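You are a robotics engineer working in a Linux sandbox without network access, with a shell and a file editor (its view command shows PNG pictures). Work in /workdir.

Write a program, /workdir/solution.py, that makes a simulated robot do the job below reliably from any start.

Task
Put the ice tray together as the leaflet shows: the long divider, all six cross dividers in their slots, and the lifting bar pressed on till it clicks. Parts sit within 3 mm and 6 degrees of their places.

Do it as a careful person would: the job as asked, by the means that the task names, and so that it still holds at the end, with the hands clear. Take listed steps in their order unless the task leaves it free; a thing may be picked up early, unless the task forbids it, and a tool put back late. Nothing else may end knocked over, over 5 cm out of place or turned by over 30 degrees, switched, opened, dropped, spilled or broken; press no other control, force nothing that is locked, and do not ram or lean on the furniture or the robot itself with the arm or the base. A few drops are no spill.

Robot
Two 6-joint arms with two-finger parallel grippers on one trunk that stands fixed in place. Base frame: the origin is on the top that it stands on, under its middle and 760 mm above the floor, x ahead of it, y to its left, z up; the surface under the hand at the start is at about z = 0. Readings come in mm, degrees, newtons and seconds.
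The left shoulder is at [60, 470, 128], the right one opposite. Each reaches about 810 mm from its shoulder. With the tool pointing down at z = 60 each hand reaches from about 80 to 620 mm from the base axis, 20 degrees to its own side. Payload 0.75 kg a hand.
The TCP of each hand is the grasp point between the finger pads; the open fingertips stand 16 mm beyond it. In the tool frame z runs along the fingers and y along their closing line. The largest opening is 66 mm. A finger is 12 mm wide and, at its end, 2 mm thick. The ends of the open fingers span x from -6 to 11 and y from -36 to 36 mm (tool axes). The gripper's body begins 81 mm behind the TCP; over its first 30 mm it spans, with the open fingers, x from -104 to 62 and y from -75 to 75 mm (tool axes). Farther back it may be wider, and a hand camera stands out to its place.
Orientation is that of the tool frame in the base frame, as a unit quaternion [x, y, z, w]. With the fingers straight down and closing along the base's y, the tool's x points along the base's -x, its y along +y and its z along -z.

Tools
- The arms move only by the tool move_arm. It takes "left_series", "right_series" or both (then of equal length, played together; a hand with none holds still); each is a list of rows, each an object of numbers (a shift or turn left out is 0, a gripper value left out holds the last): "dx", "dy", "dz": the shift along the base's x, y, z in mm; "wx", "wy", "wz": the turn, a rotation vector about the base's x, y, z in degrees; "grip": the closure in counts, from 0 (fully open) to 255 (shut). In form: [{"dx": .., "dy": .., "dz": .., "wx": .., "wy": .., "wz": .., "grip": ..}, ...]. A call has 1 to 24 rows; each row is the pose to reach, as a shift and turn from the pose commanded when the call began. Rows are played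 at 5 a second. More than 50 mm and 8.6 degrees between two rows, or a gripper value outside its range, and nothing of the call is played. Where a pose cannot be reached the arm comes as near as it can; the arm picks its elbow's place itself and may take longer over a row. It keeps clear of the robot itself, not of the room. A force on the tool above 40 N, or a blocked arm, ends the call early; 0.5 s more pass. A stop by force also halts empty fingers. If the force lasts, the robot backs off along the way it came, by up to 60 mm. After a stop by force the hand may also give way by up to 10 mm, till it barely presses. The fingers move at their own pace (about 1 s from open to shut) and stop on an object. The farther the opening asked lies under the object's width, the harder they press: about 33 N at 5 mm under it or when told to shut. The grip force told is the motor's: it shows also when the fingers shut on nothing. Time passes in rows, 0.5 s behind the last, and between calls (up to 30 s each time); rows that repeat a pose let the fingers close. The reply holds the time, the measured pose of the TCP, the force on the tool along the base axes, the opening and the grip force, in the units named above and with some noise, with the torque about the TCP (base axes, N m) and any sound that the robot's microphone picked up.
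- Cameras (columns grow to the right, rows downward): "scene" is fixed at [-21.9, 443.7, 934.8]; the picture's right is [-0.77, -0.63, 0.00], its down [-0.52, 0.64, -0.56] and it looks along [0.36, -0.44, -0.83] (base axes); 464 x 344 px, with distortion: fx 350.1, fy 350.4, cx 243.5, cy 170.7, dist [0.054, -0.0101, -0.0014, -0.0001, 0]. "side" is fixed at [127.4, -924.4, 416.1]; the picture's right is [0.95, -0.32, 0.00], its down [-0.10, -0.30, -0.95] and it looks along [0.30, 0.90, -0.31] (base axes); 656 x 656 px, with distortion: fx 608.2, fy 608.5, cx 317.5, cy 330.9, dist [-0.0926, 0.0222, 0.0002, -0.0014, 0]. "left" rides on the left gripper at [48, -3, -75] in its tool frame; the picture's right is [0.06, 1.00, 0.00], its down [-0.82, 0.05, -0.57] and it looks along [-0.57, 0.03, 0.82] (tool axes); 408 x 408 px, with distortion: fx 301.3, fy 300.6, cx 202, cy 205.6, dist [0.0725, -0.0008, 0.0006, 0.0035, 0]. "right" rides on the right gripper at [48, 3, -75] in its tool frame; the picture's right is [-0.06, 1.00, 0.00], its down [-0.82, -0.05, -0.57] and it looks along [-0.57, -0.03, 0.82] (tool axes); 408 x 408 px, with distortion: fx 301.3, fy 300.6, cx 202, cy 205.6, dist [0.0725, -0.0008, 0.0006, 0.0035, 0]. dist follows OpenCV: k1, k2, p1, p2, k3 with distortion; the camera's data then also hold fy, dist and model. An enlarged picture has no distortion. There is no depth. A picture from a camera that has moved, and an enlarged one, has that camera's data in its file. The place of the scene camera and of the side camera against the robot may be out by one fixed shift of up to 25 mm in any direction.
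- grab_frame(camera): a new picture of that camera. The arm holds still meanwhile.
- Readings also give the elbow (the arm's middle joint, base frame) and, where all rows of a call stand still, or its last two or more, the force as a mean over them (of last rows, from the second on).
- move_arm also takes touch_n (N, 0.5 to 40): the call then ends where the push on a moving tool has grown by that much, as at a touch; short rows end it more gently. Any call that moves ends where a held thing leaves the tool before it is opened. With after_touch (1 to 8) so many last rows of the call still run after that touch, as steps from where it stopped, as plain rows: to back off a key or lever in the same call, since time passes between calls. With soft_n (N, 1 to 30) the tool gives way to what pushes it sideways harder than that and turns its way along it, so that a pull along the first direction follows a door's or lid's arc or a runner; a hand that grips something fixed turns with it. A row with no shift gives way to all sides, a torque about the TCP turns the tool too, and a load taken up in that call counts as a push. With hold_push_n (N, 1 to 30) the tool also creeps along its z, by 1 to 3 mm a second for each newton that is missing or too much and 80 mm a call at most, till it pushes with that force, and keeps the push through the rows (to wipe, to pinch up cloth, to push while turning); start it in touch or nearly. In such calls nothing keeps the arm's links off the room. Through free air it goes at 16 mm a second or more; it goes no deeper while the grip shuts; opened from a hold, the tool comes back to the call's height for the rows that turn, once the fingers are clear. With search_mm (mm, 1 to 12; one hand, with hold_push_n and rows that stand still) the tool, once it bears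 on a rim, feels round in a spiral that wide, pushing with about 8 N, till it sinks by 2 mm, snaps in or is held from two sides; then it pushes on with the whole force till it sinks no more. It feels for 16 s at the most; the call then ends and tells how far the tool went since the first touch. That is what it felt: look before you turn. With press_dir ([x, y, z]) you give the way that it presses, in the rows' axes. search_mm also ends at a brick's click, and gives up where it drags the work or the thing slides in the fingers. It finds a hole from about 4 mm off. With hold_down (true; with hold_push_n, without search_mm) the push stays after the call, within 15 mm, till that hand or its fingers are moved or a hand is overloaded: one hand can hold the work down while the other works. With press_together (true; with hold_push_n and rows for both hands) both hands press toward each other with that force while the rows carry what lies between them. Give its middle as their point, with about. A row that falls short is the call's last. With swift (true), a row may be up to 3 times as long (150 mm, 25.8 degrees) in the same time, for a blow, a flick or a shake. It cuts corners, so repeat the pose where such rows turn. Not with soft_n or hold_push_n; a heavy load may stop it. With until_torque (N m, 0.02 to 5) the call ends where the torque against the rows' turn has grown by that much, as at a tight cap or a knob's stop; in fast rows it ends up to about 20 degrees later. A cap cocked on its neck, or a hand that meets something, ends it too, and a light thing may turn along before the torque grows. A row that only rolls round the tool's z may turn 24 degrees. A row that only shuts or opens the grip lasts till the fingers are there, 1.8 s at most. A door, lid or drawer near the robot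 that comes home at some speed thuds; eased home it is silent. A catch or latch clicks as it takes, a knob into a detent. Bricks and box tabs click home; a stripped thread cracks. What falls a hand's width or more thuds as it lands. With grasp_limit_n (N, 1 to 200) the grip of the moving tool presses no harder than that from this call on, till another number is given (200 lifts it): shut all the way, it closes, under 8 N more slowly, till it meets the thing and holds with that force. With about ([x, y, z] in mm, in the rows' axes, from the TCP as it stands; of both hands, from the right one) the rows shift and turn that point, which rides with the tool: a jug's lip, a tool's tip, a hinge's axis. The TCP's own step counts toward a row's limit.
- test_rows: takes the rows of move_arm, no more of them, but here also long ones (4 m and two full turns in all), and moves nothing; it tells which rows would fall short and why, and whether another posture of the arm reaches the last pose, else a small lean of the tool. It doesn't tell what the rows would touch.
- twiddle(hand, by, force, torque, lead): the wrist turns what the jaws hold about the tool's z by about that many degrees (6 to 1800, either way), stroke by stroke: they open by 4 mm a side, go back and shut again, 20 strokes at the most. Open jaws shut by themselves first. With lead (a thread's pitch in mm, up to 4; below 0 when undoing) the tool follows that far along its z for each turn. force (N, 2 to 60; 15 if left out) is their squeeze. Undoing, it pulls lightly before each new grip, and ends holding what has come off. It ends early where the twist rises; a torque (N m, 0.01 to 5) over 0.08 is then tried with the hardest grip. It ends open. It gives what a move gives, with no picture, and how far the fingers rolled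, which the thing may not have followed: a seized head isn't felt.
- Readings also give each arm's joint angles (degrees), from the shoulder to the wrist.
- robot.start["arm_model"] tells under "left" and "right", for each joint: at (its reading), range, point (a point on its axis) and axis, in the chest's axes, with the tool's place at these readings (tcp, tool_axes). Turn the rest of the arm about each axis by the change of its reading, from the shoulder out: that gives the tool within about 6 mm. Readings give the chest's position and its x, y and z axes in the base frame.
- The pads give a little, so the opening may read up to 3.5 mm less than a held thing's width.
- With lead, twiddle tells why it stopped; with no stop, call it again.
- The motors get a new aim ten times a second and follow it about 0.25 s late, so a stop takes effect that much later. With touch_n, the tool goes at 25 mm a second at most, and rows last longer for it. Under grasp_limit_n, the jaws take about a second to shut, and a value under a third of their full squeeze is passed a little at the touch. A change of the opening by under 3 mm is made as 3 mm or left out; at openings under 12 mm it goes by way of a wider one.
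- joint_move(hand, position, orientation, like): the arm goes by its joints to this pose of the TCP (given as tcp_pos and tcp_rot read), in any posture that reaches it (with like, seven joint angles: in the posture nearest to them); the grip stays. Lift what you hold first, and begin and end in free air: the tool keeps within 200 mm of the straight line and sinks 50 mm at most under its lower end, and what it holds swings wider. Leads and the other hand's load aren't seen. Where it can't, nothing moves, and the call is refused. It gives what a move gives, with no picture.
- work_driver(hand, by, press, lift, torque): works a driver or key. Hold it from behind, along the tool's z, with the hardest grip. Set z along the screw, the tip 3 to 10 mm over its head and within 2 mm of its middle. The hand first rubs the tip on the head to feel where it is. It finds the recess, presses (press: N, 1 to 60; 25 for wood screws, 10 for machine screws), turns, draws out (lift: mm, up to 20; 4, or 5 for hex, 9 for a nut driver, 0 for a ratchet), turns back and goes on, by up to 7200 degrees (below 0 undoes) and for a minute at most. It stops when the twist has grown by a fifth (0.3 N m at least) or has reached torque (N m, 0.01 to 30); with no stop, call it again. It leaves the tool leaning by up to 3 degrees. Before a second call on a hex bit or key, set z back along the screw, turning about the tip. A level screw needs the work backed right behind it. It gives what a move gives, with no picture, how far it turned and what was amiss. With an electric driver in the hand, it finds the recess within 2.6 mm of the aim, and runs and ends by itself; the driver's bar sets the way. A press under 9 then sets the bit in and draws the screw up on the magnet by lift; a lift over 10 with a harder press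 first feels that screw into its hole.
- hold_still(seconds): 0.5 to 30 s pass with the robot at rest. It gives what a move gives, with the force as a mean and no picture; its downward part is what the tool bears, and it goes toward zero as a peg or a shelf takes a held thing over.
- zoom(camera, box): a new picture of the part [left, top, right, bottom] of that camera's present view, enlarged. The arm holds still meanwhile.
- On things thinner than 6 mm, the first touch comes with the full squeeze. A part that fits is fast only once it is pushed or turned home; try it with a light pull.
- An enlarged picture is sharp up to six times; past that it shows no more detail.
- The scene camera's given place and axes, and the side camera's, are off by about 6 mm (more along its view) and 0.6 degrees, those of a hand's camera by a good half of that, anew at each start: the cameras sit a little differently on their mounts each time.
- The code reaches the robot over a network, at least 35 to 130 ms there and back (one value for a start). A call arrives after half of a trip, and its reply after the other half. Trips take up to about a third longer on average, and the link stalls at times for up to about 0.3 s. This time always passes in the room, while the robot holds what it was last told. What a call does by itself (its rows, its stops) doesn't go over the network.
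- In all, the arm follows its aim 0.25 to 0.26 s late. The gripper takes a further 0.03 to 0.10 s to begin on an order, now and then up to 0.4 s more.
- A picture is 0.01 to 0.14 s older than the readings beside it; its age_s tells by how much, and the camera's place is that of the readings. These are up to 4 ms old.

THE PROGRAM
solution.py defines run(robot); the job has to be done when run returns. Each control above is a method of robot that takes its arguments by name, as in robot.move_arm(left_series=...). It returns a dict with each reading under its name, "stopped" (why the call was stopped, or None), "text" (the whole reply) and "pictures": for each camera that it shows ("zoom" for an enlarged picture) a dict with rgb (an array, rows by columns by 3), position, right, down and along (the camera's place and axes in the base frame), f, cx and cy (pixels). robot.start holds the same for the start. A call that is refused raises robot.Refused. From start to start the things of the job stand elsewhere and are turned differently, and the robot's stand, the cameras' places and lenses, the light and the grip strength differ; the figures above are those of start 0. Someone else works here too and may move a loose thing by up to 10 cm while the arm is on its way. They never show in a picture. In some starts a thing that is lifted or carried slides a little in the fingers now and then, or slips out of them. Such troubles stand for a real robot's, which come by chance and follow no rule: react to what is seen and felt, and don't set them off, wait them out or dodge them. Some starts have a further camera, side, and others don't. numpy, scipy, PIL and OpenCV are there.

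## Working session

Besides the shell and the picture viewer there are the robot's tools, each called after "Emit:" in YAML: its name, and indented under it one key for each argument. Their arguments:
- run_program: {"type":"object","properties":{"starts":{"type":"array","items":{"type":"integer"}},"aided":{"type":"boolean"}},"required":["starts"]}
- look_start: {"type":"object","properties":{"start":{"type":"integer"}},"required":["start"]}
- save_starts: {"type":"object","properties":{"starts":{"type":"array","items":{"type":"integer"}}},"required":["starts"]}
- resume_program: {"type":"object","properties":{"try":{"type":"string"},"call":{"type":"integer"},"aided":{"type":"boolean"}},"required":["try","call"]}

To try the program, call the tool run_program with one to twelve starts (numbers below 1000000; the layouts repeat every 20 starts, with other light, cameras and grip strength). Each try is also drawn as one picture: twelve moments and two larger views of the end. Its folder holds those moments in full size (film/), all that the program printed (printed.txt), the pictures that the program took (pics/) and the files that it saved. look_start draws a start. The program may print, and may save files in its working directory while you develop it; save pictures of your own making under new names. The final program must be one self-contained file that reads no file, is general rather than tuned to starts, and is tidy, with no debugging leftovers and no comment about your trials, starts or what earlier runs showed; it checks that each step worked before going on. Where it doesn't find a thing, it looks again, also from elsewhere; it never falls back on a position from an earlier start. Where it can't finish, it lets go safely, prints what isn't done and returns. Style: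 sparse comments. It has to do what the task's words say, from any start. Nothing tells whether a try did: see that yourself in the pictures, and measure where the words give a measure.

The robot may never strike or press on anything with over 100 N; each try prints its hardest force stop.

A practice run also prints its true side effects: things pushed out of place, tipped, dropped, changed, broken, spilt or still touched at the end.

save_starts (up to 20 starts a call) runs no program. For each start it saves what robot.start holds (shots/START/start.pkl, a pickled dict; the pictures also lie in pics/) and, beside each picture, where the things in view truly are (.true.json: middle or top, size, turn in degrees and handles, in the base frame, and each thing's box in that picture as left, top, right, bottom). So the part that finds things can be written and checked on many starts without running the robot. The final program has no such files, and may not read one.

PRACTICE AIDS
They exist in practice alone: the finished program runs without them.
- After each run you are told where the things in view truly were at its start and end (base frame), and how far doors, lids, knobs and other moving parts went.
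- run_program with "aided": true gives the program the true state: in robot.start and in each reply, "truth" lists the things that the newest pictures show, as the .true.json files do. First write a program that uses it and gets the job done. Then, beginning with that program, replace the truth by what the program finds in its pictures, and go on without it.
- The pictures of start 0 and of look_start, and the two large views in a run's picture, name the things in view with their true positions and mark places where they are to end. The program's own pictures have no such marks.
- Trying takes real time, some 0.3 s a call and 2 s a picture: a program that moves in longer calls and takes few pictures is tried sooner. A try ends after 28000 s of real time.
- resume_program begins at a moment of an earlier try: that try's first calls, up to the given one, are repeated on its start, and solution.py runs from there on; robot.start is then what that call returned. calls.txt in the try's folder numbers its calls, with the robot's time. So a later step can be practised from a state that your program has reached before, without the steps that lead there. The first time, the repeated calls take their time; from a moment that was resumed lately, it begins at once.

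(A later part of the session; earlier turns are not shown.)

```bash
cd /workdir && cat src/c_vision.py src/d_belief.py
```

```text
# ---------------------------------------------------------------- pictures

class Node:
    """A frame that rides on its parent and may carry a shape."""

    def __init__(self, T=np.eye(4), parent=None, shape=None, name=""):
        self.T, self.parent, self.shape, self.name = np.array(T), parent, shape, name

    def world(self):
        return self.T if self.parent is None else self.parent.world() @ self.T

    def rides_on(self, node):
        return self is node or (self.parent is not None and self.parent.rides_on(node))

    def attach(self, parent):
        T = self.world()
        self.parent, self.T = parent, T if parent is None else inv(parent.world()) @ T

    def motion(self, frame):
        """How a nudge moves this node, as a twist of the given frame."""
        return adjoint(inv(frame) @ self.world())

    def nudge(self, step):
        self.T = self.T @ twist(step)


def ramp(x, a, b):
    return np.clip((x - a) / (b - a), 0, 1)


def sample(image, uv):
    """Bilinear look-up at an array of pixel positions with shape (n, m, 2)."""
    uv = uv.astype(np.float32)
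    return cv2.remap(image, uv[..., 0], uv[..., 1], cv2.INTER_LINEAR, borderMode=cv2.BORDER_REPLICATE)


def camera_pose(picture):
    u, _, vt = np.linalg.svd(np.array([picture[k] for k in ("right", "down", "along")], float).T)
    return pose(picture["position"], u @ vt)


class View:
    """An undistorted picture with its colour classes and edge maps."""
    BINS = 12

    def __init__(self, picture, camera):
        self.camera, self.rgb = camera, np.asarray(picture["rgb"])
        self.f, self.centre = picture["f"], np.array([picture["cx"], picture["cy"]]) - 0.5
        self.size = np.array(self.rgb.shape[1::-1])
        image = self.rgb.astype(np.float32)
        self.log = np.log(cv2.GaussianBlur(image, (0, 0), 0.7) + 15)
        r, g, b = cv2.split(np.log(cv2.GaussianBlur(image, (0, 0), 1.0) + 8))
        warm, cool = r - g, b - g
        blue = ramp(cool, -0.08, -0.01) * ramp(cool - warm, -0.04, 0.06)
        red = ramp(warm, 0.3, 0.45) * ramp(warm + 1.3 * cool, 0.0, 0.2)
        wood = ramp(warm, 0.05, 0.14) * ramp(-cool, 0.1, 0.2) * (1 - red)
        lit = ramp(np.maximum(np.maximum(r, g), b), 3.7, 4.1)
        self.green = ramp(-warm, 0.0, 0.08) * (1 - blue)
        pale = (1 - self.green) * (1 - blue) * (1 - red) * (1 - 0.8 * ramp(warm - cool, 0.5, 0.7)) * lit
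        self.colours = [pale, blue, red, wood, np.ones_like(lit)]
        self.near = [cv2.dilate(c, np.ones((5, 5), np.uint8)) for c in self.colours]
        self._distances = {}

    def eye(self):
        return self.camera.world()[:3, 3]

    def project(self, points):
        P = apply(inv(self.camera.world()), points)
        return P[..., :2] / np.maximum(P[..., 2:], 1.0) * self.f + self.centre, P[..., 2]

    def shows(self, uv, depth, margin=3):
        return np.all((uv >= margin) & (uv < self.size - 1 - margin), axis=-1) & (depth > 15)

    def distances(self, colour):
        """Per direction, the distance to the nearest edge that borders on this colour."""
        if colour not in self._distances:
            smooth = cv2.GaussianBlur(self.log, (0, 0), 0.7)
            gx, gy = cv2.Sobel(smooth, -1, 1, 0) / 8, cv2.Sobel(smooth, -1, 0, 1) / 8
            xx, xy, yy = (gx * gx).sum(2), (gx * gy).sum(2), (gy * gy).sum(2)
            angle, size = 0.5 * np.arctan2(2 * xy, xx - yy), np.sqrt(xx + yy)
            grid = np.dstack(np.meshgrid(np.arange(self.size[0]), np.arange(self.size[1])))
            step = np.dstack([np.cos(angle), np.sin(angle)])
            ridge = (size >= sample(size, grid + step)) & (size >= sample(size, grid - step))
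            ridge &= (size > max(0.03, 3 * np.median(size))) & (self.near[colour] > 0.4)
            maps = []
            for k in range(self.BINS):
                own = ridge & (np.abs(wrap(angle - k * np.pi / self.BINS, np.pi)) < 0.27)
                maps.append(np.minimum(cv2.distanceTransform((~own).astype(np.uint8), cv2.DIST_L2, 3), 99))
            self._distances[colour] = np.array(maps)
        return self._distances[colour]

    def rectangles(self, colour, size, height, area, masks, count=3):
        """The likeliest level rectangles of this colour within area, as poses on the table."""
        pitch, (x0, x1, y0, y1) = 4.0, area
        xs, ys = (np.arange(a - 160, b + 160, pitch) for a, b in ((x0, x1), (y0, y1)))
        points = np.dstack(np.meshgrid(xs, ys, [height], indexing="ij"))
        uv, depth = self.project(points)
        seen = self.shows(uv, depth)
        seen[seen] = ~hidden(self.eye(), points[seen], masks)
        plan = (sample(self.colours[colour], uv) * 2 - 1) * seen
        reach = int(np.hypot(*size) / 2 / pitch) + 5
        grid = np.dstack(np.mgrid[-reach:reach + 1, -reach:reach + 1]) * pitch
        yaws, scores = np.arange(0, 180, 5), []
        for yaw in yaws:
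            out = (np.abs(grid @ rot(Z * yaw)[:2, :2]) - np.array(size) / 2).max(2)
            inside, ring = out < 0, (out > 2) & (out < 16)
            kernel = inside / inside.sum() - 0.8 * ring / ring.sum()
            scores.append(cv2.filter2D(plan.astype(np.float32), -1, kernel, borderType=cv2.BORDER_CONSTANT))
        scores = np.array(scores) * ((xs >= x0) & (xs <= x1))[:, None] * ((ys >= y0) & (ys <= y1))
        found = []
        for _ in range(count):
            k, i, j = np.unravel_index(scores.argmax(), scores.shape)
            if scores[k, i, j] < 0.3:
                break
            found.append(flat(xs[i], ys[j], yaws[k]))
            near = np.hypot(*np.meshgrid(xs - xs[i], ys - ys[j], indexing="ij")) < 25
            scores[(np.abs(wrap(yaws - yaws[k], 180)) < 25)[:, None, None] & near] = 0
        return found


def hidden(eye, points, bodies):
    """Which points lie behind a solid of these bodies."""
    result = np.zeros(len(points), bool)
    for body in bodies if len(points) else ():
        back, planes = inv(body.world()), body.shape.solids
        c, P = apply(back, eye).astype(np.float32), apply(back, points).astype(np.float32)
        start = planes[..., :3] @ c + planes[..., 3] + 0.08
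        rate = ((P - c) @ planes[..., :3].reshape(-1, 3).T).reshape(len(P), -1, 6)
        t = -start / np.where(np.abs(rate) < 1e-6, np.float32(1e-6), rate)
        enter = np.maximum(np.where(rate < 0, t, 0).max(2), 0)
        leave = np.minimum(np.where(rate >= 0, t, 1).min(2), 1)
        result |= (enter < leave).any(1)
    return result


class Sight:
    """The edge and face points of one body that one view should show."""

    def __init__(self, view, body, scene, count=300):
        self.view, self.body = view, body
        shape, T, eye = body.shape, body.world(), view.eye()
        edges = shape.edges[shape.owner]
        tangent = unit(edges[:, 3:6] - edges[:, :3])
        P = edges[:, :3] + (edges[:, 3:6] - edges[:, :3]) * shape.along[:, None]
        side = unit(np.cross(tangent, P - apply(inv(T), eye))) * np.sign(edges[:, 6:7])
        P += side * np.abs(edges[:, 6:7])
        uv, depth = view.project(apply(T, P))
        step = norm(view.project(apply(T, P + 0.1 * tangent))[0] - uv, axis=1) * 10
        keep = np.flatnonzero(view.shows(uv, depth) & ((side * edges[:, 7:10]).sum(1) >= edges[:, 10])
                              & (step * shape.span > 0.7) & (step * depth > 0.25 * view.f))
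        keep = keep[::max(1, len(keep) // (3 * count))]
        keep = keep[~hidden(eye, apply(T, P[keep]), scene)]
        if len(keep) > count:
            keep = keep[np.linspace(0, len(keep) - 1, count).astype(int)]
        self.P, self.tangent, self.colour = P[keep], tangent[keep], edges[keep, 11].astype(int)
        skin = shape.skin[view.shows(*view.project(apply(T, shape.skin[:, :3])))]
        self.skin = skin[~hidden(eye, apply(T, skin[:, :3]), scene)]

    def pixels(self):
        T = self.body.world()
        uv = self.view.project(apply(T, self.P))[0]
        d = unit(self.view.project(apply(T, self.P + 0.1 * self.tangent))[0] - uv)
        return uv, np.c_[-d[:, 1], d[:, 0]]

    def jacobian(self, node, P):
        """Pixel shift of body points per mm and degree of the node's own axes."""
        C, T, W = self.view.camera.world(), node.world(), apply(self.body.world(), P)
        Q = apply(inv(C), W)
        D = np.zeros((len(W), 2, 3))
        D[:, 0, 0] = D[:, 1, 1] = 1
        D[:, :, 2] = -Q[:, :2] / Q[:, 2:]
        D = D * (self.view.f / Q[:, 2])[:, None, None] @ C[:3, :3].T
        return np.dstack([D @ T[:3, :3], RAD * np.cross((W - T[:3, 3])[:, None], D) @ T[:3, :3]])

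    def peaks(self, reach):
        """Offsets and weights of the picture's edges along each point's normal."""
        uv, normal = self.pixels()
        offsets = np.arange(-reach - 1, reach + 1.1, 0.5)
        line = uv[:, None] + offsets[None, :, None] * normal[:, None]
        side = np.c_[normal[:, 1], -normal[:, 0]][:, None] * 1.2
        profile = sum(sample(self.view.log, line + k * side) for k in (-1, 0, 1)) / 3
        size = norm(profile[:, 2:] - profile[:, :-2], axis=2)
        a, b, c = size[:, :-2], size[:, 1:-1], size[:, 2:]
        at = offsets[2:-2] + 0.25 * (a - c) / np.minimum(a - 2 * b + c, -1e-9)
        weight = np.where((b >= a) & (b > c) & (b > 0.02), b * b / (b * b + 0.06 ** 2), 0)
        line = line[:, 2:-2]
        for colour in np.unique(self.colour):
            own = self.colour == colour
            weight[own] *= 0.25 + 0.75 * sample(self.view.near[colour], line[own])
        return np.clip(at, -reach - 1, reach + 1), weight * self.view.shows(line, np.array(99), 1)

    def borne_out(self):
        """For each expected edge point, how well the picture has an edge there."""
        at, weight = self.peaks(2)
        return (ramp(weight, 0.1, 0.4) * ramp(-np.abs(at), -1.6, -0.7)).max(1)

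    def filled(self):
        """For each expected face point, how well the picture has its colour there."""
        uv = self.view.project(apply(self.body.world(), self.skin[:, :3]))[0]
        return sample(self.view.colours[int(self.skin[0, 3])], uv[None])[0] if len(uv) else np.zeros(0)


class Fit:
    """Moves a node till the edges of the bodies on it lie on those of a picture."""

    def __init__(self, view, node, bodies, scene, spread):
        self.view, self.node, self.bodies, self.scene = view, node, bodies, scene
        self.prior, self.spread, self.firmness = node.T.copy(), spread, np.linalg.inv(spread)
        self.information, self.pull = np.zeros((6, 6)), np.zeros(6)

    def sights(self, count):
        found = [Sight(self.view, body, self.scene, count) for body in self.bodies]
        return [s for s in found if len(s.P) >= 4]

    def offset(self):
        return untwist(inv(self.prior) @ self.node.T)

    def search(self, seed, rounds=8, draws=1000):
        """Narrows a cloud of guesses down on the best match, from far off."""
        random, spread = np.random.default_rng(seed), self.spread
        for turn in range(rounds):
            if turn % 3 == 0:
                sights = self.sights(max(50, 240 // len(self.bodies)))
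            if not sights:
                break
            steps = random.standard_normal((draws, 6)) @ np.linalg.cholesky(spread).T
            steps[0] = 0
            score, total, widest = np.zeros(draws), 0, 0
            for s in sights:
                uv, normal = s.pixels()
                moves = self.moves(s, s.P, steps)
                width = np.clip(0.4 * np.median((moves[:100] * normal).sum(2).std(0)), 1.2, 12)
                ij = np.clip(uv + moves + 0.5, 0, self.view.size - 1).astype(int)
                bins = np.round(np.arctan2(normal[:, 1], normal[:, 0]) / np.pi * View.BINS).astype(int) % View.BINS
                for colour in np.unique(s.colour):
                    own = s.colour == colour
                    d = self.view.distances(colour)[bins[own], ij[:, own, 1], ij[:, own, 0]]
                    score += (1 / (1 + (d / width) ** 2)).sum(1)
                if len(s.skin) > 3:
                    P = s.skin[::1 + len(s.skin) // 60, :3]
                    at = self.view.project(apply(s.body.world(), P))[0] + self.moves(s, P, steps)
                    score += sample(self.view.colours[int(s.skin[0, 3])], at).mean(1) * 0.5 * len(uv)
                total, widest = total + len(uv), max(widest, width)
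            away = self.offset() + steps
            score = score / total - 0.004 * (away @ self.firmness * away).sum(1)
            best = steps[np.argsort(-score)[:draws // 25]]
            weights = np.linspace(1, 0.1, len(best)) ** 2
            spread = 1.3 * np.cov(best.T, aweights=weights) + 0.08 * spread
            self.node.nudge(np.average(best, 0, weights))
            if widest < 1.3 and turn:
                break

    def moves(self, sight, P, steps):
        return (steps @ sight.jacobian(self.node, P).reshape(-1, 6).T).reshape(len(steps), -1, 2)

    def refine(self, widths=(3, 2, 2, 1.3, 1, 0.8, 0.7, 0.7)):
        """Pulls the edges home; returns how well the picture bears the bodies out, and how much of them it shows."""
        for turn, width in enumerate(widths):
            if turn % 4 == 0:
                sights = self.sights(max(120, 400 // len(self.bodies)))
            H, g = np.zeros((6, 6)), np.zeros(6)
            # neighbouring points share their errors, so many count for less than their number
            share = min(0.5, 70 / max(1, sum(len(s.P) for s in sights)))
            for s in sights:
                at, weight = s.peaks(int(2.5 * width + 1))
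                weight = weight * np.exp(-0.5 * (at / width) ** 2)
                total = weight.sum(1)
                residual = (weight * at).sum(1) / np.maximum(total, 1e-9)
                w = total / (total + 0.25) * share / (0.5 * width) ** 2
                J = (s.jacobian(self.node, s.P) * s.pixels()[1][:, :, None]).sum(1)
                H, g = H + J.T @ (J * w[:, None]), g + J.T @ (w * residual)
            step = np.linalg.solve(H + self.firmness, g - self.firmness @ self.offset())
            self.node.nudge(step)
            self.information, self.pull = H, g - H @ step
        if not sights:
            return 0.0, 0
        edges = np.concatenate([s.borne_out() for s in sights])
        faces = np.concatenate([s.filled() for s in sights])
        return edges.mean() * (0.5 + 0.5 * ramp(faces.mean(), 0.2, 0.7) if len(faces) > 8 else 1), len(edges)


# ---------------------------------------------------------------- belief

class Belief:
    """A Kalman filter over the poses of the things, the camera mounts and the joints' offsets."""

    def __init__(self):
        self.nodes, self.covariance, self.scene = [], np.zeros((0, 0)), []

    def block(self, node):
        if node not in self.nodes:
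            self.nodes.append(node)
            self.covariance = np.pad(self.covariance, (0, 6))
        k = 6 * self.nodes.index(node)
        return slice(k, k + 6)

    def doubt(self, node, sigma):
        k = self.block(node)
        self.covariance[k, k] += np.diag(np.square(sigma))

    def reset(self, node, sigma):
        k = self.block(node)
        self.covariance[k], self.covariance[:, k] = 0, 0
        self.doubt(node, sigma)

    def relation(self, node, other):
        """How nudges of all nodes move the one node against the other."""
        signs = [int(node.rides_on(n)) - int(other.rides_on(n)) for n in self.nodes]
        return np.hstack([sign * n.motion(node.world()) if sign else np.zeros((6, 6))
                          for sign, n in zip(signs, self.nodes)])

    def spread(self, node, other):
        H = self.relation(node, other)
        return H @ self.covariance @ H.T

    def match(self, view, node, bodies, good=0.8, tries=3, extra=0.0):
        """The best fit of the bodies in the picture: its quality, the node's pose and the fit."""
        spread = 2 * self.spread(node, view.camera) + np.diag(np.square(np.array([1, 1, 1, .3, .3, .3]) + extra))
        scene = self.scene + [b for b in bodies if b not in self.scene]
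        prior, best = node.T, (-1.0, node.T, None)
        for seed in range(tries + 1):
            fit = Fit(view, node, bodies, scene, spread)
            if seed:
                fit.search(seed)
            quality, count = fit.refine()
            away = fit.offset()
            quality = quality * ramp(count, 10, 40) - 0.004 * min(away @ fit.firmness @ away, 100)
            if quality > best[0]:
                best = quality, node.T, fit
            node.T = prior
            if seed and best[0] > good:
                break
        return best

    def accept(self, T, fit):
        """Takes a fit in as a measurement of its node against the camera."""
        node, view = fit.node, fit.view
        noise = np.linalg.inv(fit.information + 1e-4 * np.eye(6))
        seen = untwist(inv(node.T) @ T) + noise @ fit.pull
        ray = np.r_[apply(inv(node.world()), view.eye()), 0, 0, 0]
        noise = noise + np.diag([0.15, 0.15, 0.15, 0.1, 0.1, 0.1]) ** 2 + np.outer(ray, ray) * 0.002 ** 2
        H = self.relation(node, view.camera)
        gain = np.linalg.solve(H @ self.covariance @ H.T + noise, H @ self.covariance).T
        for n, step in zip(self.nodes, (gain @ seen).reshape(-1, 6)):
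            n.nudge(step)
        rest = np.eye(len(gain)) - gain @ H
        self.covariance = rest @ self.covariance @ rest.T + gain @ noise @ gain.T

    def measure(self, view, node, bodies=None, least=0.5, **options):
        quality, T, fit = self.match(view, node, bodies or [node], **options)
        if quality >= least:
            self.accept(T, fit)
        return quality >= least
```

```bash
cd /workdir && cat src/e_arm.py src/f_job.py
```

```text
# ---------------------------------------------------------------- arms

JOINTS = [0, 1, 3, 4, 5, 6]
KEYS = ("dx", "dy", "dz", "wx", "wy", "wz")


class Trouble(Exception):
    pass


class Chain(Node):
    """An arm's joints; as a node it stands at the tool, and a nudge changes the joints' offsets."""

    def __init__(self, model, chest):
        super().__init__()
        self.home = np.array(model["at"])[JOINTS]
        self.limits = np.array(model["range"])[JOINTS]
        self.points = np.array(model["point"])[JOINTS] + chest
        self.axes = unit(np.array(model["axis"])[JOINTS])
        u, _, vt = np.linalg.svd(np.array(model["tool_axes"]).T)
        self.rest = pose(np.array(model["tcp"]) + chest, u @ vt)
        self.q, self.offsets = self.home.copy(), np.zeros(6)

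    def links(self, q):
        """The tool's pose, and a point and the axis of each joint."""
        R, p, points, axes = np.eye(3), np.zeros(3), [], []
        for point, axis, angle in zip(self.points, self.axes, q - self.home):
            points.append(R @ point + p)
            axes.append(R @ axis)
            R = R @ rot(axis * angle)
            p = points[-1] - R @ point
        return pose(p, R) @ self.rest, np.array(points), np.array(axes)

    def forward(self, q):
        return self.links(q)[0]

    def jacobian(self, q):
        T, points, axes = self.links(q)
        return T, np.vstack([np.cross(axes, T[:3, 3] - points).T * RAD, axes.T])

    def solve(self, T, q):
        q = np.array(q, float)
        for _ in range(40):
            now, J = self.jacobian(q)
            error = np.r_[T[:3, 3] - now[:3, 3], rotvec(T[:3, :3] @ now[:3, :3].T)]
            if np.abs(error).max() < 0.01:
                return q
            step = np.linalg.solve(J.T @ J + 1e-4 * np.eye(6), J.T @ error)
            q += step * min(1.0, 25 / np.abs(step).max())
        return None

    def reach(self, T, margin=5.0):
        """The readings at which the tool truly has this pose, elbow up; None if they are out of range."""
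        wrist = apply(T @ inv(self.rest), self.points[4]) - self.points[0]
        turn = wrap(heading(wrist) - heading(self.points[4] - self.points[0]))
        q = np.array([self.home[0] + turn * self.axes[0, 2], 0, 90, 0, 80, 0])
        q[5] = heading(self.forward(q)[:3, :3].T @ T[:3, 0]) * np.sign(self.axes[5] @ self.rest[:3, 2])
        q = self.solve(T, q)
        if q is None or norm(wrist[:2]) < 130:
            return None
        q = wrap(q - self.offsets)
        return q if self.allows(q, margin) else None

    def allows(self, q, margin):
        inside = np.all(q >= self.limits[:, 0] + margin) and np.all(q <= self.limits[:, 1] - margin)
        return inside and min(q[2], q[4]) > 8 + margin

    def motion(self, frame):
        T, J = self.jacobian(self.q + self.offsets)
        return adjoint(inv(frame) @ pose(T[:3, 3])) @ J

    def nudge(self, step):
        self.offsets = self.offsets + step
        self.T = self.forward(self.q + self.offsets)


class Arm:
    """Moves by the joints, each commanded past its goal by what its friction holds back."""
    LAG = np.array([[-0.17, -1.8, -0.9, -0.15, -0.25, -0.2], [0.17, -0.3, 0.0, 0.15, 0.3, 0.2]])
    STILL = np.array([0.07, 0.1, 0.15, 0.2, 0.2, 0.25])

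    def __init__(self, robot, side, belief):
        self.robot, self.side, self.belief = robot, side, belief
        self.tool = Chain(robot.start["arm_model"][side], np.array(robot.start["chest position"]))
        self.jaws = Node(parent=self.tool)
        self.fingers = [Node(parent=self.jaws, shape=finger_shape(k)) for k in (1, -1)]
        self.bodies = self.fingers + [Node(parent=self.tool, shape=palm_shape())]
        self.read(robot.start)
        self.lens = robot.start["pictures"][side]
        self.camera = Node(inv(self.tool.T) @ camera_pose(self.lens), self.tool)
        self.command, self.in_step, self.lags = self.tool.q.copy(), False, []
        belief.scene += self.bodies
        belief.reset(self.tool, [1.3, 1.0, 1.3, 2.5, 2.5, 3.0])
        belief.reset(self.camera, [3, 3, 3, 0.35, 0.35, 0.35])

    def read(self, reply):
        side, tool = self.side, self.tool
        T = pose(reply[side + "_tcp_pos"], Rotation.from_quat(reply[side + "_tcp_rot"]).as_matrix())
        told = np.array(reply[side + "_joint angles"])[JOINTS]
        q = tool.solve(T, told)
        q = told if q is None or np.abs(q - told).max() > 1 else q
        travel = np.abs(q - tool.q).max()
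        tool.q = q
        tool.nudge(0)
        if travel > 0.4:
            self.belief.doubt(tool, [min(0.25, 0.03 + 0.005 * travel)] * 6)
        self.reply, self.gap, self.force = reply, reply[side + "_finger_gap"], np.array(reply[side + "_contact_force"])
        for finger, k in zip(self.fingers, (1, -1)):
            finger.T = pose(Y * k * self.gap / 2)

    def lag(self, q):
        """Command minus reading for each joint near q, when it has run down and when it has run up."""
        total, weight = 0.02 * self.LAG, np.full((2, 6), 0.02)
        for age, (at, way, lag) in enumerate(self.lags[::-1]):
            w = np.array([way < 0, way > 0]) * np.exp(-0.5 * (norm((at - q)[1:3]) / 12) ** 2) * 0.97 ** age
            total, weight = total + w * lag, weight + w
        return total / weight

    def play(self, commands, grip=None, **options):
        """Runs through these joint commands; False if the arm was stopped."""
        path = [self.command]
        for q in commands:
            step = untwist(inv(self.tool.forward(path[-1])) @ self.tool.forward(q))
            path += list(np.linspace(path[-1], q, 2 + int(max(norm(step[:3]) / 45, norm(step[3:]) / 7.8)))[1:])
        for k in range(1, len(path), 24):
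            start, rows = self.tool.forward(self.command), []
            for T in map(self.tool.forward, path[k:k + 24]):
                step = np.r_[T[:3, 3] - start[:3, 3], rotvec(T[:3, :3] @ start[:3, :3].T)]
                rows.append(dict(zip(KEYS, map(float, step)), **({} if grip is None else {"grip": grip})))
            self.read(self.robot.move_arm(**{self.side + "_series": rows}, **options))
            self.command = path[k:k + 24][-1]
            if self.reply["stopped"] or options:
                self.command, self.in_step = self.tool.q + self.lag(self.tool.q).mean(0), False
            if self.reply["stopped"]:
                return False
        return True

    def resume(self):
        """In free air: makes the command known again after a stop."""
        if not self.in_step:
            T = self.tool.forward(self.command)
            self.read(self.robot.joint_move(hand=self.side, position=T[:3, 3].tolist(),
                                            orientation=Rotation.from_matrix(T[:3, :3]).as_quat().tolist(),
                                            like=np.insert(self.command, 2, 0).tolist()))
            self.in_step = not self.reply["stopped"]

    def line(self, goal, speed):
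        """Readings along a straight way of the tool, eased at both ends."""
        tool, start = self.tool, self.tool.q
        first, last = tool.forward(start)[:3, 3], tool.forward(goal)[:3, 3]
        poses = [tool.forward(q) for q in np.linspace(start, goal, 9)]
        turn = 8 * max(norm(untwist(inv(a) @ b)[3:]) for a, b in zip(poses, poses[1:]))
        count = 1 + int(max(norm(last - first) / (0.2 * speed), turn / 7.5))
        times = np.arange(count + 1) / count
        if count > 3:
            times = np.r_[0, 0.35 / count, times[1:-1], 1 - 0.35 / count, 1]
        plain = start + np.outer(times, goal - start)
        path = [tool.solve(pose(first + (last - first) * t, tool.forward(q)[:3, :3]), q) for t, q in zip(times, plain)]
        return np.array(path) if all(q is not None and tool.allows(q, 1.0) for q in path) else plain

    def follow(self, path, free=True):
        path = np.array(path)
        moving = np.ptp(path, axis=0) > self.STILL
        path[:, ~moving] = path[0, ~moving]
        ways = np.sign(np.diff(path, axis=0))
        lags = np.array([self.lag(q) for q in path])
        commands = path + lags.mean(1) + np.vstack([ways[:1], ways]) * (lags[:, 1] - lags[:, 0]) / 2
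        if not self.play(commands):
            return False
        if free and self.in_step:
            way = ways[-1]
            origin = np.where(way > 0, path.min(0), path.max(0))
            moved = (self.tool.q - origin) * way > 2 * self.STILL
            stuck = ~moved & ((path[-1] - origin) * way > 4 * self.STILL)
            self.lags.append((self.tool.q, way * (moved | stuck), self.command - self.tool.q + 0.3 * way * stuck))
        return True

    def angles(self, T):
        q = self.tool.reach(T, 2.0)
        if q is None:
            raise Trouble(f"the {self.side} arm cannot reach its next pose")
        return q

    def go(self, T, speed=160.0, free=True):
        return self.follow(self.line(self.angles(T), speed), free)

    def wiggle(self, first, last, radius, turns):
        """Circles on its way from one pose to another, so that an edge finds its slot."""
        path = [self.tool.q]
        for t in np.linspace(0, 1, 6 * turns + 1)[1:]:
            offset = rot(Z * 360 * turns * t) @ X * radius * min(1, 5 * t, 5 * (1 - t))
            path.append(self.angles(pose(offset) @ first @ twist(t * untwist(inv(first) @ last))))
        return self.follow(path, free=False)

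    def settle(self, T, tolerance=1.2, rounds=5):
        """Goes to T in free air and corrects by the readings."""
        for _ in range(rounds):
            if not self.go(T, 60):
                return False
            error = self.tool.T[:3, 3] - T[:3, 3]
            if norm(error * [1, 1, 0.5]) < tolerance and norm(untwist(inv(T) @ self.tool.T)[3:]) < 0.8:
                break
        return True

    def feel(self):
        """Rocks the joints a little to learn their friction here."""
        q = self.tool.q
        if not any(norm((at - q)[1:3]) < 10 and way[1] < 0 and way[2] for at, way, _ in self.lags):
            for k in (1, 0):
                self.follow(self.line(q + k * np.array([1, -3, -2.5, 1.5, 2, 1.5]), 60))

    def open(self, width):
        self.play([self.command], grip=int(np.clip(round((66.1 - width) / 0.26), 0, 255)))

    def shut(self):
        self.play([self.command], grip=255)
        self.play([self.command] * 2)

    def look(self, points=None):
        """A picture from the hand's camera, enlarged on these points."""
        height, width = self.lens["rgb"].shape[:2]
        box = [0, 0, width, height]
        if points is not None:
            P = apply(inv(self.camera.world()), points)
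            uv = P[:, :2] / np.maximum(P[:, 2:], 1) * self.lens["f"] + [self.lens["cx"], self.lens["cy"]]
            side = int(np.clip(np.ptp(uv, axis=0).max() * 1.1 + 14, 80, min(width, height)))
            corner = np.clip((uv.min(0) + uv.max(0) - side) / 2, 0, [width - side, height - side]).astype(int)
            box = [int(v) for v in (*corner, *(corner + side))]
        return View(self.robot.zoom(camera=self.side, box=box)["pictures"]["zoom"], self.camera)

    def viewpoint(self, target, distance, azimuth, slope, off=18):
        """The tool's pose for looking at target along this azimuth, slope degrees from straight down."""
        R = rot(Z * azimuth) @ rot(Y * (off - slope)) @ DOWN
        back = rot(Z * azimuth) @ rot(-Y * slope) @ Z
        return pose(np.asarray(target) + distance * back - R @ self.camera.T[:3, 3], R)


# ---------------------------------------------------------------- the job

TURNED = flat(0, 0, 180)


def corners(T, low, high):
    return apply(T, np.stack(np.meshgrid(*zip(low, high)), -1).reshape(-1, 3))


class Part(Node):
    """A piece to be fitted: its size, where the fingertips take it, and its place in the tray."""

    def __init__(self, name, shape, size, hold, depth, opening, place=None):
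        super().__init__(shape=shape, name=name)
        self.size, self.hold, self.depth, self.opening, self.place = np.array(size), hold, depth, opening, place

    def outline(self):
        return corners(self.world(), self.size * [-0.5, -0.5, 0], self.size * [0.5, 0.5, 1])

    def grasps(self):
        """The tool's poses in the part's frame."""
        G = pose((-self.hold, 0, self.size[2] - self.depth + 16), DOWN)
        return [G, TURNED @ G]


class Job:
    def __init__(self, robot):
        self.belief = Belief()
        self.left, self.right = (Arm(robot, side, self.belief) for side in ("left", "right"))
        self.tray = Node(shape=tray_shape(), name="tray")
        self.rack = Node(shape=rack_shape(), name="rack")
        self.board = Node(shape=board_shape(), name="board")
        self.long = Part("long divider", long_shape(), (239, 3, 42), -3.2, 25, 36, flat(0, 0, 0, FLOOR))
        self.bar = Part("lifting bar", bar_shape(), (216, 12, 36), -3.2, 17, 44, flat(0, 0, 0, 32))
        shape = cross_shape()
        self.crosses = [Part("cross divider", shape, (95, 3, 47.7), 16, 22, 36) for _ in RACK_SLOTS]
        self.long.T, self.long.parent = flat(0, 30, 0, 10), self.board
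        for cross, x in zip(self.crosses, RACK_SLOTS):
            cross.T, cross.parent = flat(x, 0, 90, 10), self.rack
        self.fitted = []

    def other(self, arm):
        return self.left if arm is self.right else self.right

    def load(self, node):
        """A thing and the parts that stand in it."""
        return [node] + [p for p in self.crosses + [self.long, self.bar] if p.parent is node]

    def find(self, view, node, colour, size, height, area, turns=(0,)):
        """Looks all over a picture for a thing that stands on the table."""
        belief, best = self.belief, (0.0, None, None)
        masks = self.left.bodies + self.right.bodies
        for guess in view.rectangles(colour, size, height, area, masks):
            for turn in turns:
                node.T = guess @ flat(0, 0, turn)
                belief.reset(node, [7, 7, 0.3, 0.05, 0.05, 3])
                found = belief.match(view, node, self.load(node), tries=2)
                if found[0] > best[0]:
                    best = found + (node.T,)
            if best[0] > 0.7:
                break
        if best[0] < 0.5:
            return False
        node.T = best[3]
        belief.accept(*best[1:3])
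        belief.scene += [b for b in self.load(node) if b not in belief.scene]
        return True

    def survey(self):
        for arm in (self.left, self.right):
            arm.resume()
            self.belief.measure(arm.look(), arm.jaws, arm.fingers)
        self.right.go(self.right.viewpoint((280, -310, 0), 400, 0, 20, 20))
        self.left.go(self.left.viewpoint((280, 270, 0), 400, 0, 20, 20))
        self.find(self.right.look(), self.board, WOOD, (260, 120), 10, (120, 450, -480, -130), (0, 180))
        self.find(self.left.look(), self.rack, WOOD, (240, 120), 10, (120, 450, 100, 450))
        self.right.go(self.right.viewpoint((305, 10, 20), 450, 70, 38, 26))
        self.find(self.right.look(), self.tray, PALE, (243, 99), 34, (140, 470, -170, 190))
        self.watch_from(self.left)
        self.see_tray(self.left.look(self.tray_outline()))

    def tray_outline(self):
        return corners(self.tray.world(), (-130, -55, 0), (130, 55, 55))

    def see_tray(self, view):
        return self.belief.measure(view, self.tray, self.load(self.tray))

    def watch_from(self, arm):
        """Sets a hand where its camera sees the tray askew, clear of the other hand."""
        T, sign = self.tray.world(), 1 if arm is self.right else -1
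        azimuths = sorted(sign * np.arange(45, 101, 5),
                          key=lambda a: abs(a - 70 * sign) / 200 - abs(np.sin(2 * RAD * (a - heading(T[:3, 0])))))
        for azimuth in azimuths:
            place = arm.viewpoint(apply(T, (0, 0, 35)), 390, azimuth, 53, 21)
            if arm.tool.reach(place) is not None:
                arm.go(place)
                return arm.open(66)
        raise Trouble("no place to watch the tray from")

    def workplace(self):
        """The nearest pose to which the tray can be slid so that both hands reach into it with ease."""
        T = self.tray.world()
        now = np.array([T[0, 3], T[1, 3], heading(T[:3, 0])])
        moves = np.mgrid[-200:201:10, -200:201:10, -90:91:6].reshape(3, -1).T
        goals = now + moves[np.argsort(norm(moves * [1, 1, 1.3], axis=1))]
        axis = SLOTS[-1] * np.c_[np.cos(goals[:, 2] * RAD), np.sin(goals[:, 2] * RAD)]
        stretch = np.max([norm(goals[:, :2] + k * axis - arm.tool.points[0, :2], axis=1)
                          for arm in (self.left, self.right) for k in (1, -1)], axis=0)
        if stretch[0] < 562:
            return None
        for goal in goals[(stretch < 548) & (goals[:, 0] > 235)]:
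            gaps = [self.clearance(flat(*p)) for p in np.linspace(now, goal, 9)]
            if min(gaps) > min(8, gaps[0] - 1) and gaps[-1] > 15:
                return flat(*goal)
        raise Trouble("no room to bring the tray within reach")

    def clearance(self, T):
        """How far the tray would be from the rack and the board."""
        ring = np.array(rectangle(-123, 123, -51, 51))
        rim = apply(T, np.c_[np.linspace(ring, np.roll(ring, 1, 0), 10).reshape(-1, 2), np.zeros(40)])
        return min((np.abs(apply(inv(node.world()), rim))[:, :2] - half).max(1).min()
                   for node, half in ((self.rack, (120, 60)), (self.board, (130, 60))))

    def slide_tray(self, goal):
        """Takes the tray by its wall and slides it over the table."""
        start, options = self.tray.world(), []
        for arm in (self.left, self.right):
            for side in (np.eye(4), TURNED):
                for turn in (np.eye(4), TURNED):
                    G = side @ flat(0, 49.5, 0) @ turn @ pose((3.2, 0, 39), DOWN)
                    ends = [arm.tool.reach(raised(T @ G, 60)) for T in (start, goal)]
                    if all(q is not None for q in ends) and abs(ends[0][5] - ends[1][5]) < 150:
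                        options.append((max(abs(q[5]) / 10 - q[2] for q in ends), arm, G))
        if not options:
            raise Trouble("the tray is out of reach")
        _, arm, G = min(options, key=lambda o: o[0])
        self.watch_from(self.other(arm))
        arm.open(30)
        arm.go(raised(start @ G, 90))
        arm.feel()
        for height in (50, 22):
            arm.settle(raised(self.tray.world() @ G, height))
            self.belief.doubt(self.tray, [0.5, 0.5, 0, 0, 0, 0.2])
            self.see_tray(self.other(arm).look(self.tray_outline()))
            self.see_tray(arm.look())
        arm.settle(raised(self.tray.world() @ G, 18))
        arm.go(self.tray.world() @ G, 60)
        arm.shut()
        log("gap", arm.gap)
        held = inv(arm.tool.T) @ self.tray.world()
        arm.go(goal @ G, 70, free=False)
        log("slid", untwist(inv(goal @ G) @ arm.tool.T), arm.force)
        T = arm.tool.T @ held
        arm.open(30)
        arm.go(raised(arm.tool.T, 90), 100, free=False)
        self.tray.T = flat(T[0, 3], T[1, 3], heading(T[:3, 0]))
        self.belief.reset(self.tray, [4, 4, 0.3, 0.05, 0.05, 3])
        self.watch_from(self.other(arm))
        self.see_tray(arm.look())
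        self.see_tray(self.other(arm).look(self.tray_outline()))

    def pick(self, arm, part):
        belief, holder = self.belief, part.parent
        reachable = [(G, arm.tool.reach(raised(part.world() @ G, 40))) for G in part.grasps()]
        G = min((g for g in reachable if g[1] is not None), key=lambda g: abs(g[1][5]))[0]
        belief.reset(part, [1.5, 0.3, 0.2, 1.5, 0.1, 0.3])
        arm.open(part.opening)
        arm.go(raised(part.world() @ G, 90))
        arm.feel()
        belief.doubt(holder, [1, 1, 0, 0, 0, 0.5])
        belief.measure(arm.look(), holder, self.load(holder))
        for height in (part.depth + 12, part.depth + 5):
            arm.settle(raised(part.world() @ G, height))
            view = arm.look()
            belief.measure(view, holder, self.load(holder))
            belief.measure(view, part)
        arm.settle(raised(part.world() @ G, part.depth + 3))
        arm.go(part.world() @ G, 60)
        log("at grasp", untwist(inv(part.world() @ G) @ arm.tool.T))
        arm.shut()
        held = untwist(G @ inv(arm.tool.T) @ part.world())
        log("held", held, arm.gap)
        part.parent, part.T = arm.tool, inv(G) @ twist(held * [1, 0, 1, 0, 1, 0])
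        belief.reset(part, [1.5, 0.3, 1.5, 0.4, 1.0, 0.3])
        arm.go(raised(arm.tool.T, 25), 50, free=False)
        arm.go(raised(arm.tool.T, 65))
        belief.measure(arm.look(), part)

    def aim(self, part, height=0.0):
        """The tool's pose that holds the part this high over its place."""
        return raised(self.tray.world() @ part.place, height) @ inv(part.T)

    def watch(self, arm, part):
        self.belief.doubt(self.tray, [0.5, 0.5, 0, 0, 0, 0.2])
        self.belief.doubt(part, [1.5, 0.1, 2.5, 0.2, 1.5, 0.1])
        view = self.other(arm).look(np.vstack([self.tray_outline(), part.outline()]))
        self.see_tray(view)
        self.belief.measure(view, part)
        view = arm.look()
        self.see_tray(view)
        self.belief.measure(view, part)
        error = untwist(inv(self.tray.world() @ part.place) @ part.world())
        log("error", error, np.sqrt(np.diag(self.belief.spread(part, self.tray))))
        return error

    def insert(self, arm, part, entry):
        options = []
        for part.place in (part.place, part.place @ TURNED):
            q = arm.tool.reach(self.aim(part, 40))
            options += [] if q is None else [(abs(q[5] - arm.tool.q[5]) + abs(q[5]), part.place)]
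        part.place = min(options, key=lambda o: o[0])[1]
        arm.go(self.aim(part, 85))
        arm.feel()
        arm.settle(self.aim(part, entry + 22))
        self.watch(arm, part)
        for _ in range(3):
            arm.settle(self.aim(part, entry + 6), 0.8)
            error = self.watch(arm, part)
            if norm(error[:2]) < 1.2 and norm(error[3:]) < 1:
                break
        if part is self.bar:
            arm.wiggle(self.aim(part, entry + 1), self.aim(part, entry - 8), 1.5, 2)
            self.watch(arm, part)
            arm.settle(self.aim(part, 10))
            self.watch(arm, part)
            arm.wiggle(self.aim(part, 8), self.aim(part, 1), 1.2, 2)
            self.watch(arm, part)
            for force in (10, 18, 26, 30):
                arm.play([arm.command] * 10, hold_push_n=force)
                log("press", force, arm.force, arm.reply["text"][:60], [k for k in arm.reply if "left" not in k and "right" not in k])
                log(arm.reply["text"][-400:])
                self.watch(arm, part)
        else:
            arm.wiggle(self.aim(part, entry + 1), self.aim(part, entry - 14), 1.5, 4)
            log("down", untwist(inv(self.tray.world() @ part.place) @ part.world()), arm.force)
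            self.watch(arm, part)
            arm.go(self.aim(part, -2), 40, free=False)
            log("down", untwist(inv(self.tray.world() @ part.place) @ part.world()), arm.force)
            self.watch(arm, part)
        arm.open(part.size[1] + 14)
        part.parent, part.T = self.tray, part.place
        arm.go(raised(arm.tool.T, 30), 60, free=False)
        arm.go(raised(arm.tool.T, 60))
        self.belief.reset(part, [0.5, 0.5, 2, 1, 1, 0.3])
        view = self.other(arm).look(self.tray_outline())
        self.see_tray(view)
        self.belief.measure(view, part)
        log("seated", untwist(inv(part.place) @ part.T))


def run(robot):
    job = Job(robot)
    job.survey()
    goal = job.workplace()
    if goal is not None:
        job.slide_tray(goal)
    job.watch_from(job.left)
    job.pick(job.right, job.long)
    job.insert(job.right, job.long, 32)
    job.watch_from(job.right)
    near = np.sign(apply(inv(job.tray.world()), job.right.tool.T[:3, 3])[0])
    crosses = sorted(job.crosses, key=lambda c: c.world()[1, 3])
    for cross, x in zip(crosses, -near * SLOTS):
        cross.place = flat(x, 0, 90, FLOOR)
        job.pick(job.left, cross)
        job.insert(job.left, cross, 34)
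```

```bash
cd /workdir && cat src/z_debug.py build.py m.py dev.py; ls runs | tail -30
```

```text
# ---------------------------------------------------------------- DEBUG
import time, pickle, traceback
np.set_printoptions(precision=1, suppress=True, linewidth=200)
_log = open("log.txt", "w")
_state = {"n": 0, "call": 0, "clock": 0, "truth": {}, "job": None}


def log(*a):
    print(f"[{_state['call']:3d} {_state['clock']:5.1f}]", *a, file=_log, flush=True)


def draw(view, bodies, scene):
    im = (255 * (view.rgb[..., ::-1] / 255.) ** 0.7).astype(np.uint8)
    k = 2
    im = cv2.resize(im, None, fx=k, fy=k, interpolation=cv2.INTER_CUBIC)
    for b in bodies:
        s = Sight(view, b, scene, 700)
        if len(s.P) < 1:
            continue
        uv, _ = s.pixels()
        for p, o in zip(uv, s.borne_out() > 0.5):
            cv2.circle(im, tuple(((p + .5) * k - .5).round().astype(int)), 1, (0, 255, 0) if o else (255, 0, 255), -1)
    return im


_match = Belief.match
_dump = []
_vinit = View.__init__


def vinit(self, *a):
    _vinit(self, *a)
    self.call = _state["zoom"] = _state.get("zoom", -1) + 1


View.__init__ = vinit
for _n in ("tray", "long", "cross", "bar", "rack", "board", "finger", "palm"):
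    def _wrap(f, n):
        def g(*a):
            shape = f(*a)
            shape.kind = (n, a)
            return shape
        return g
    globals()[_n + "_shape"] = _wrap(globals()[_n + "_shape"], _n)


def match(self, view, node, bodies, **o):
    t = time.process_time()
    q, T, fit = _match(self, view, node, bodies, **o)
    _state["n"] += 1
    scene = self.scene + [b for b in bodies if b not in self.scene]
    _dump.append(dict(n=_state["n"], call=view.call, camera=view.camera.world(), node=node.world(), name=node.name, o=o, q=q,
                      found=node.world() @ inv(node.T) @ T, spread=self.spread(node, view.camera),
                      scene=[(b.shape.kind, b.world(), b.rides_on(node), b in bodies) for b in scene]))
    sig = np.sqrt(np.diag(self.spread(node, view.camera)))
    job = _state["job"]
    cam = "L" if view.camera is job.left.camera else "R"
    log(f"m{_state['n']:03d} {cam} {node.name or 'jaws':8.8s} q={q:.2f} d={untwist(inv(node.T) @ T)} s={sig} t={time.process_time() - t:.1f}")
    if PICS:
        old, node.T = node.T, T
        im = draw(view, bodies, self.scene + [b for b in bodies if b not in self.scene])
        node.T = old
        cv2.putText(im, f"m{_state['n']:03d} {cam} {node.name} {q:.2f}", (5, 25), 0, 0.8, (0, 255, 255), 2)
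        cv2.imwrite(f"m{_state['n']:03d}.jpg", im, [cv2.IMWRITE_JPEG_QUALITY, 88])
    return q, T, fit


Belief.match = match


class Spy:
    def __init__(self, robot):
        self._r, self.start, self.Refused = robot, robot.start, robot.Refused

    def __getattr__(self, name):
        f = getattr(self._r, name)

        def call(**k):
            r = f(**k)
            _state["call"] += 1
            _state["clock"] = r.get("clock", _state["clock"])
            if r.get("stopped"):
                log("STOPPED", name, r["stopped"])
            for line in r.get("text", "").split("\n"):
                if any(w in line.lower() for w in ("sound", "click", "thud", "heard")):
                    log("SOUND", line[:200])
            return r
        return call


_init = Job.__init__


def init(self, robot):
    _state["job"] = self
    _init(self, robot)


Job.__init__ = init


def traced(cls, name):
    f = getattr(cls, name)

    def g(self, *a, **k):
        log(">", name, *[getattr(x, "name", None) or getattr(x, "side", "") for x in a])
        return f(self, *a, **k)
    setattr(cls, name, g)


for _n in TRACE:
    if hasattr(Job, _n):
        traced(Job, _n)
_run = run


def run(robot):
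    try:
        _run(Spy(robot))
    except Exception:
        log(traceback.format_exc())
        print(traceback.format_exc()[-600:])
    job = _state["job"]
    for n in (job.tray, job.rack, job.board):
        log(n.name, n.world()[:3, 3], round(heading(n.world()[:3, 0]), 1))
    for a in (job.left, job.right):
        log(a.side, "offsets", a.tool.offsets)
    log("cpu", time.process_time())
    pickle.dump(_dump, open("dump.pkl", "wb"))
import sys,glob
mode=sys.argv[1] if len(sys.argv)>1 else 'debug'
parts=[open(f).read().rstrip('\n')+'\n' for f in sorted(glob.glob('/workdir/src/[a-y]_*.py'))]
s='\n\n'.join(parts)
if mode!='final':
    s+="\nPICS = %s\nTRACE = %r\n"%(mode=='debug',['survey','pick','insert','install','hand_over','press','check','search','relocate','watch_from','slide_tray'])+open('/workdir/src/z_debug.py').read()
else:
    s=''.join(l for l in s.splitlines(True) if not l.strip().startswith('log('))
open('/workdir/solution.py','w').write(s)
compile(s,'solution.py','exec'); print(len(s.splitlines()),'lines')
# m.py run_folder ncols size n1 n2 ...  -> /tmp/m.png
import sys,cv2,numpy as np,glob
d=glob.glob('/workdir/runs/'+sys.argv[1]+'*')[0] if not sys.argv[1][-1].isdigit() or '_' not in sys.argv[1] else '/workdir/runs/'+sys.argv[1]
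n,size=int(sys.argv[2]),int(sys.argv[3]); ims=[]
for a in sys.argv[4:]:
    if a[0]=='p': f=glob.glob(f'{d}/pics/{int(a[1:]):03d}_*.png')[0]
    elif a[0]=='f': f=sorted(glob.glob(f'{d}/film/*.png'))[int(a[1:])]
    else: f=glob.glob(f'{d}/**/m{int(a):03d}.jpg',recursive=True)[0]
    im=cv2.imread(f)
    if a[0]=='p': im=(255*(im/255.)**.7).astype(np.uint8)
    k=size/max(im.shape[:2]); ims.append(cv2.resize(im,None,fx=k,fy=k,interpolation=cv2.INTER_AREA if k<1 else cv2.INTER_CUBIC))
h=max(i.shape[0] for i in ims); w=max(i.shape[1] for i in ims)
W=np.zeros((h*((len(ims)+n-1)//n),w*n,3),np.uint8)
for i,im in enumerate(ims): W[(i//n)*h:(i//n)*h+im.shape[0],(i%n)*w:(i%n)*w+im.shape[1]]=im
cv2.imwrite('/tmp/m.png',W)
import json,glob,time,pickle
def log(*a): pass
for _f in sorted(glob.glob('/workdir/src/[a-y]_*.py')): exec(compile(open(_f).read(),_f,'exec'))
np.set_printoptions(precision=1,suppress=True,linewidth=200)
class Fake:
    def __init__(s,n): s.start=pickle.load(open(f'/workdir/shots/{n}/start.pkl','rb'))
def things(n):
    out={}
    for f in glob.glob(f'/workdir/shots/{n}/pics/*.true.json'):
        for t in json.load(open(f))['things']:
            out.setdefault(t['name'],{})[tuple(t['centre'])]=t
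    return {k:list(v.values()) for k,v in out.items()}
def loadpic(f):
    p=json.load(open(f[:-4]+'.json')); p['rgb']=cv2.imread(f)[...,::-1].copy(); return p
def draw(view,bodies,scene=(),k=2,gamma=0.7):
    im=(255*(view.rgb[...,::-1]/255.)**gamma).astype(np.uint8)
    im=cv2.resize(im,None,fx=k,fy=k,interpolation=cv2.INTER_CUBIC)
    for b in bodies:
        s=Sight(view,b,scene,900)
        if len(s.P)<1: continue
        for p,o in zip(s.pixels()[0],s.borne_out()>.5): cv2.circle(im,tuple(((p+.5)*k-.5).round().astype(int)),1,(0,255,0) if o else (255,0,255),-1)
    return im
def grid(ims,n,f='/tmp/m.png'):
    h=max(i.shape[0] for i in ims); w=max(i.shape[1] for i in ims)
    W=np.zeros((h*((len(ims)+n-1)//n),w*n,3),np.uint8)
    for i,im in enumerate(ims): W[(i//n)*h:(i//n)*h+im.shape[0],(i%n)*w:(i%n)*w+im.shape[1]]=im
    cv2.imwrite(f,W)
_shapes={}
def shape_of(kind):
    if kind not in _shapes: _shapes[kind]=globals()[kind[0]+'_shape'](*kind[1])
    return _shapes[kind]
def replay(folder,d):
    """-> belief, view, node, bodies"""
    view=View(loadpic(sorted(glob.glob(folder+'/pics/*_zoom.png'),key=lambda f:int(f.split('/')[-1].split('_')[0]))[d['call']]),Node(d['camera']))
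    node=Node(d['node'],name=d['name']); b=Belief(); bodies=[]
    for kind,T,rides,own in d['scene']:
        n=Node(inv(d['node'])@T,node,shape_of(kind)) if rides else Node(T,None,shape_of(kind))
        b.scene.append(n)
        if own: bodies.append(n)
    k=b.block(node); b.covariance[k,k]=d['spread']
    return b,view,node,bodies
def dump(folder): return pickle.load(open(folder+'/dump.pkl','rb'))
004_start2
004_start3
004_start9
005_start0
006_start0
007_start0
008_start17
008_start2
009_start0
009_start2
010_start0
010_start2
011_start0
011_start17
012_start0
013_start17
013_start8
014_start17
014_start4
015_start17
016_start21
016_start22
016_start23
016_start25
016_start26
016_start27
016_start29
016_start30
016_start32
016_start36
```

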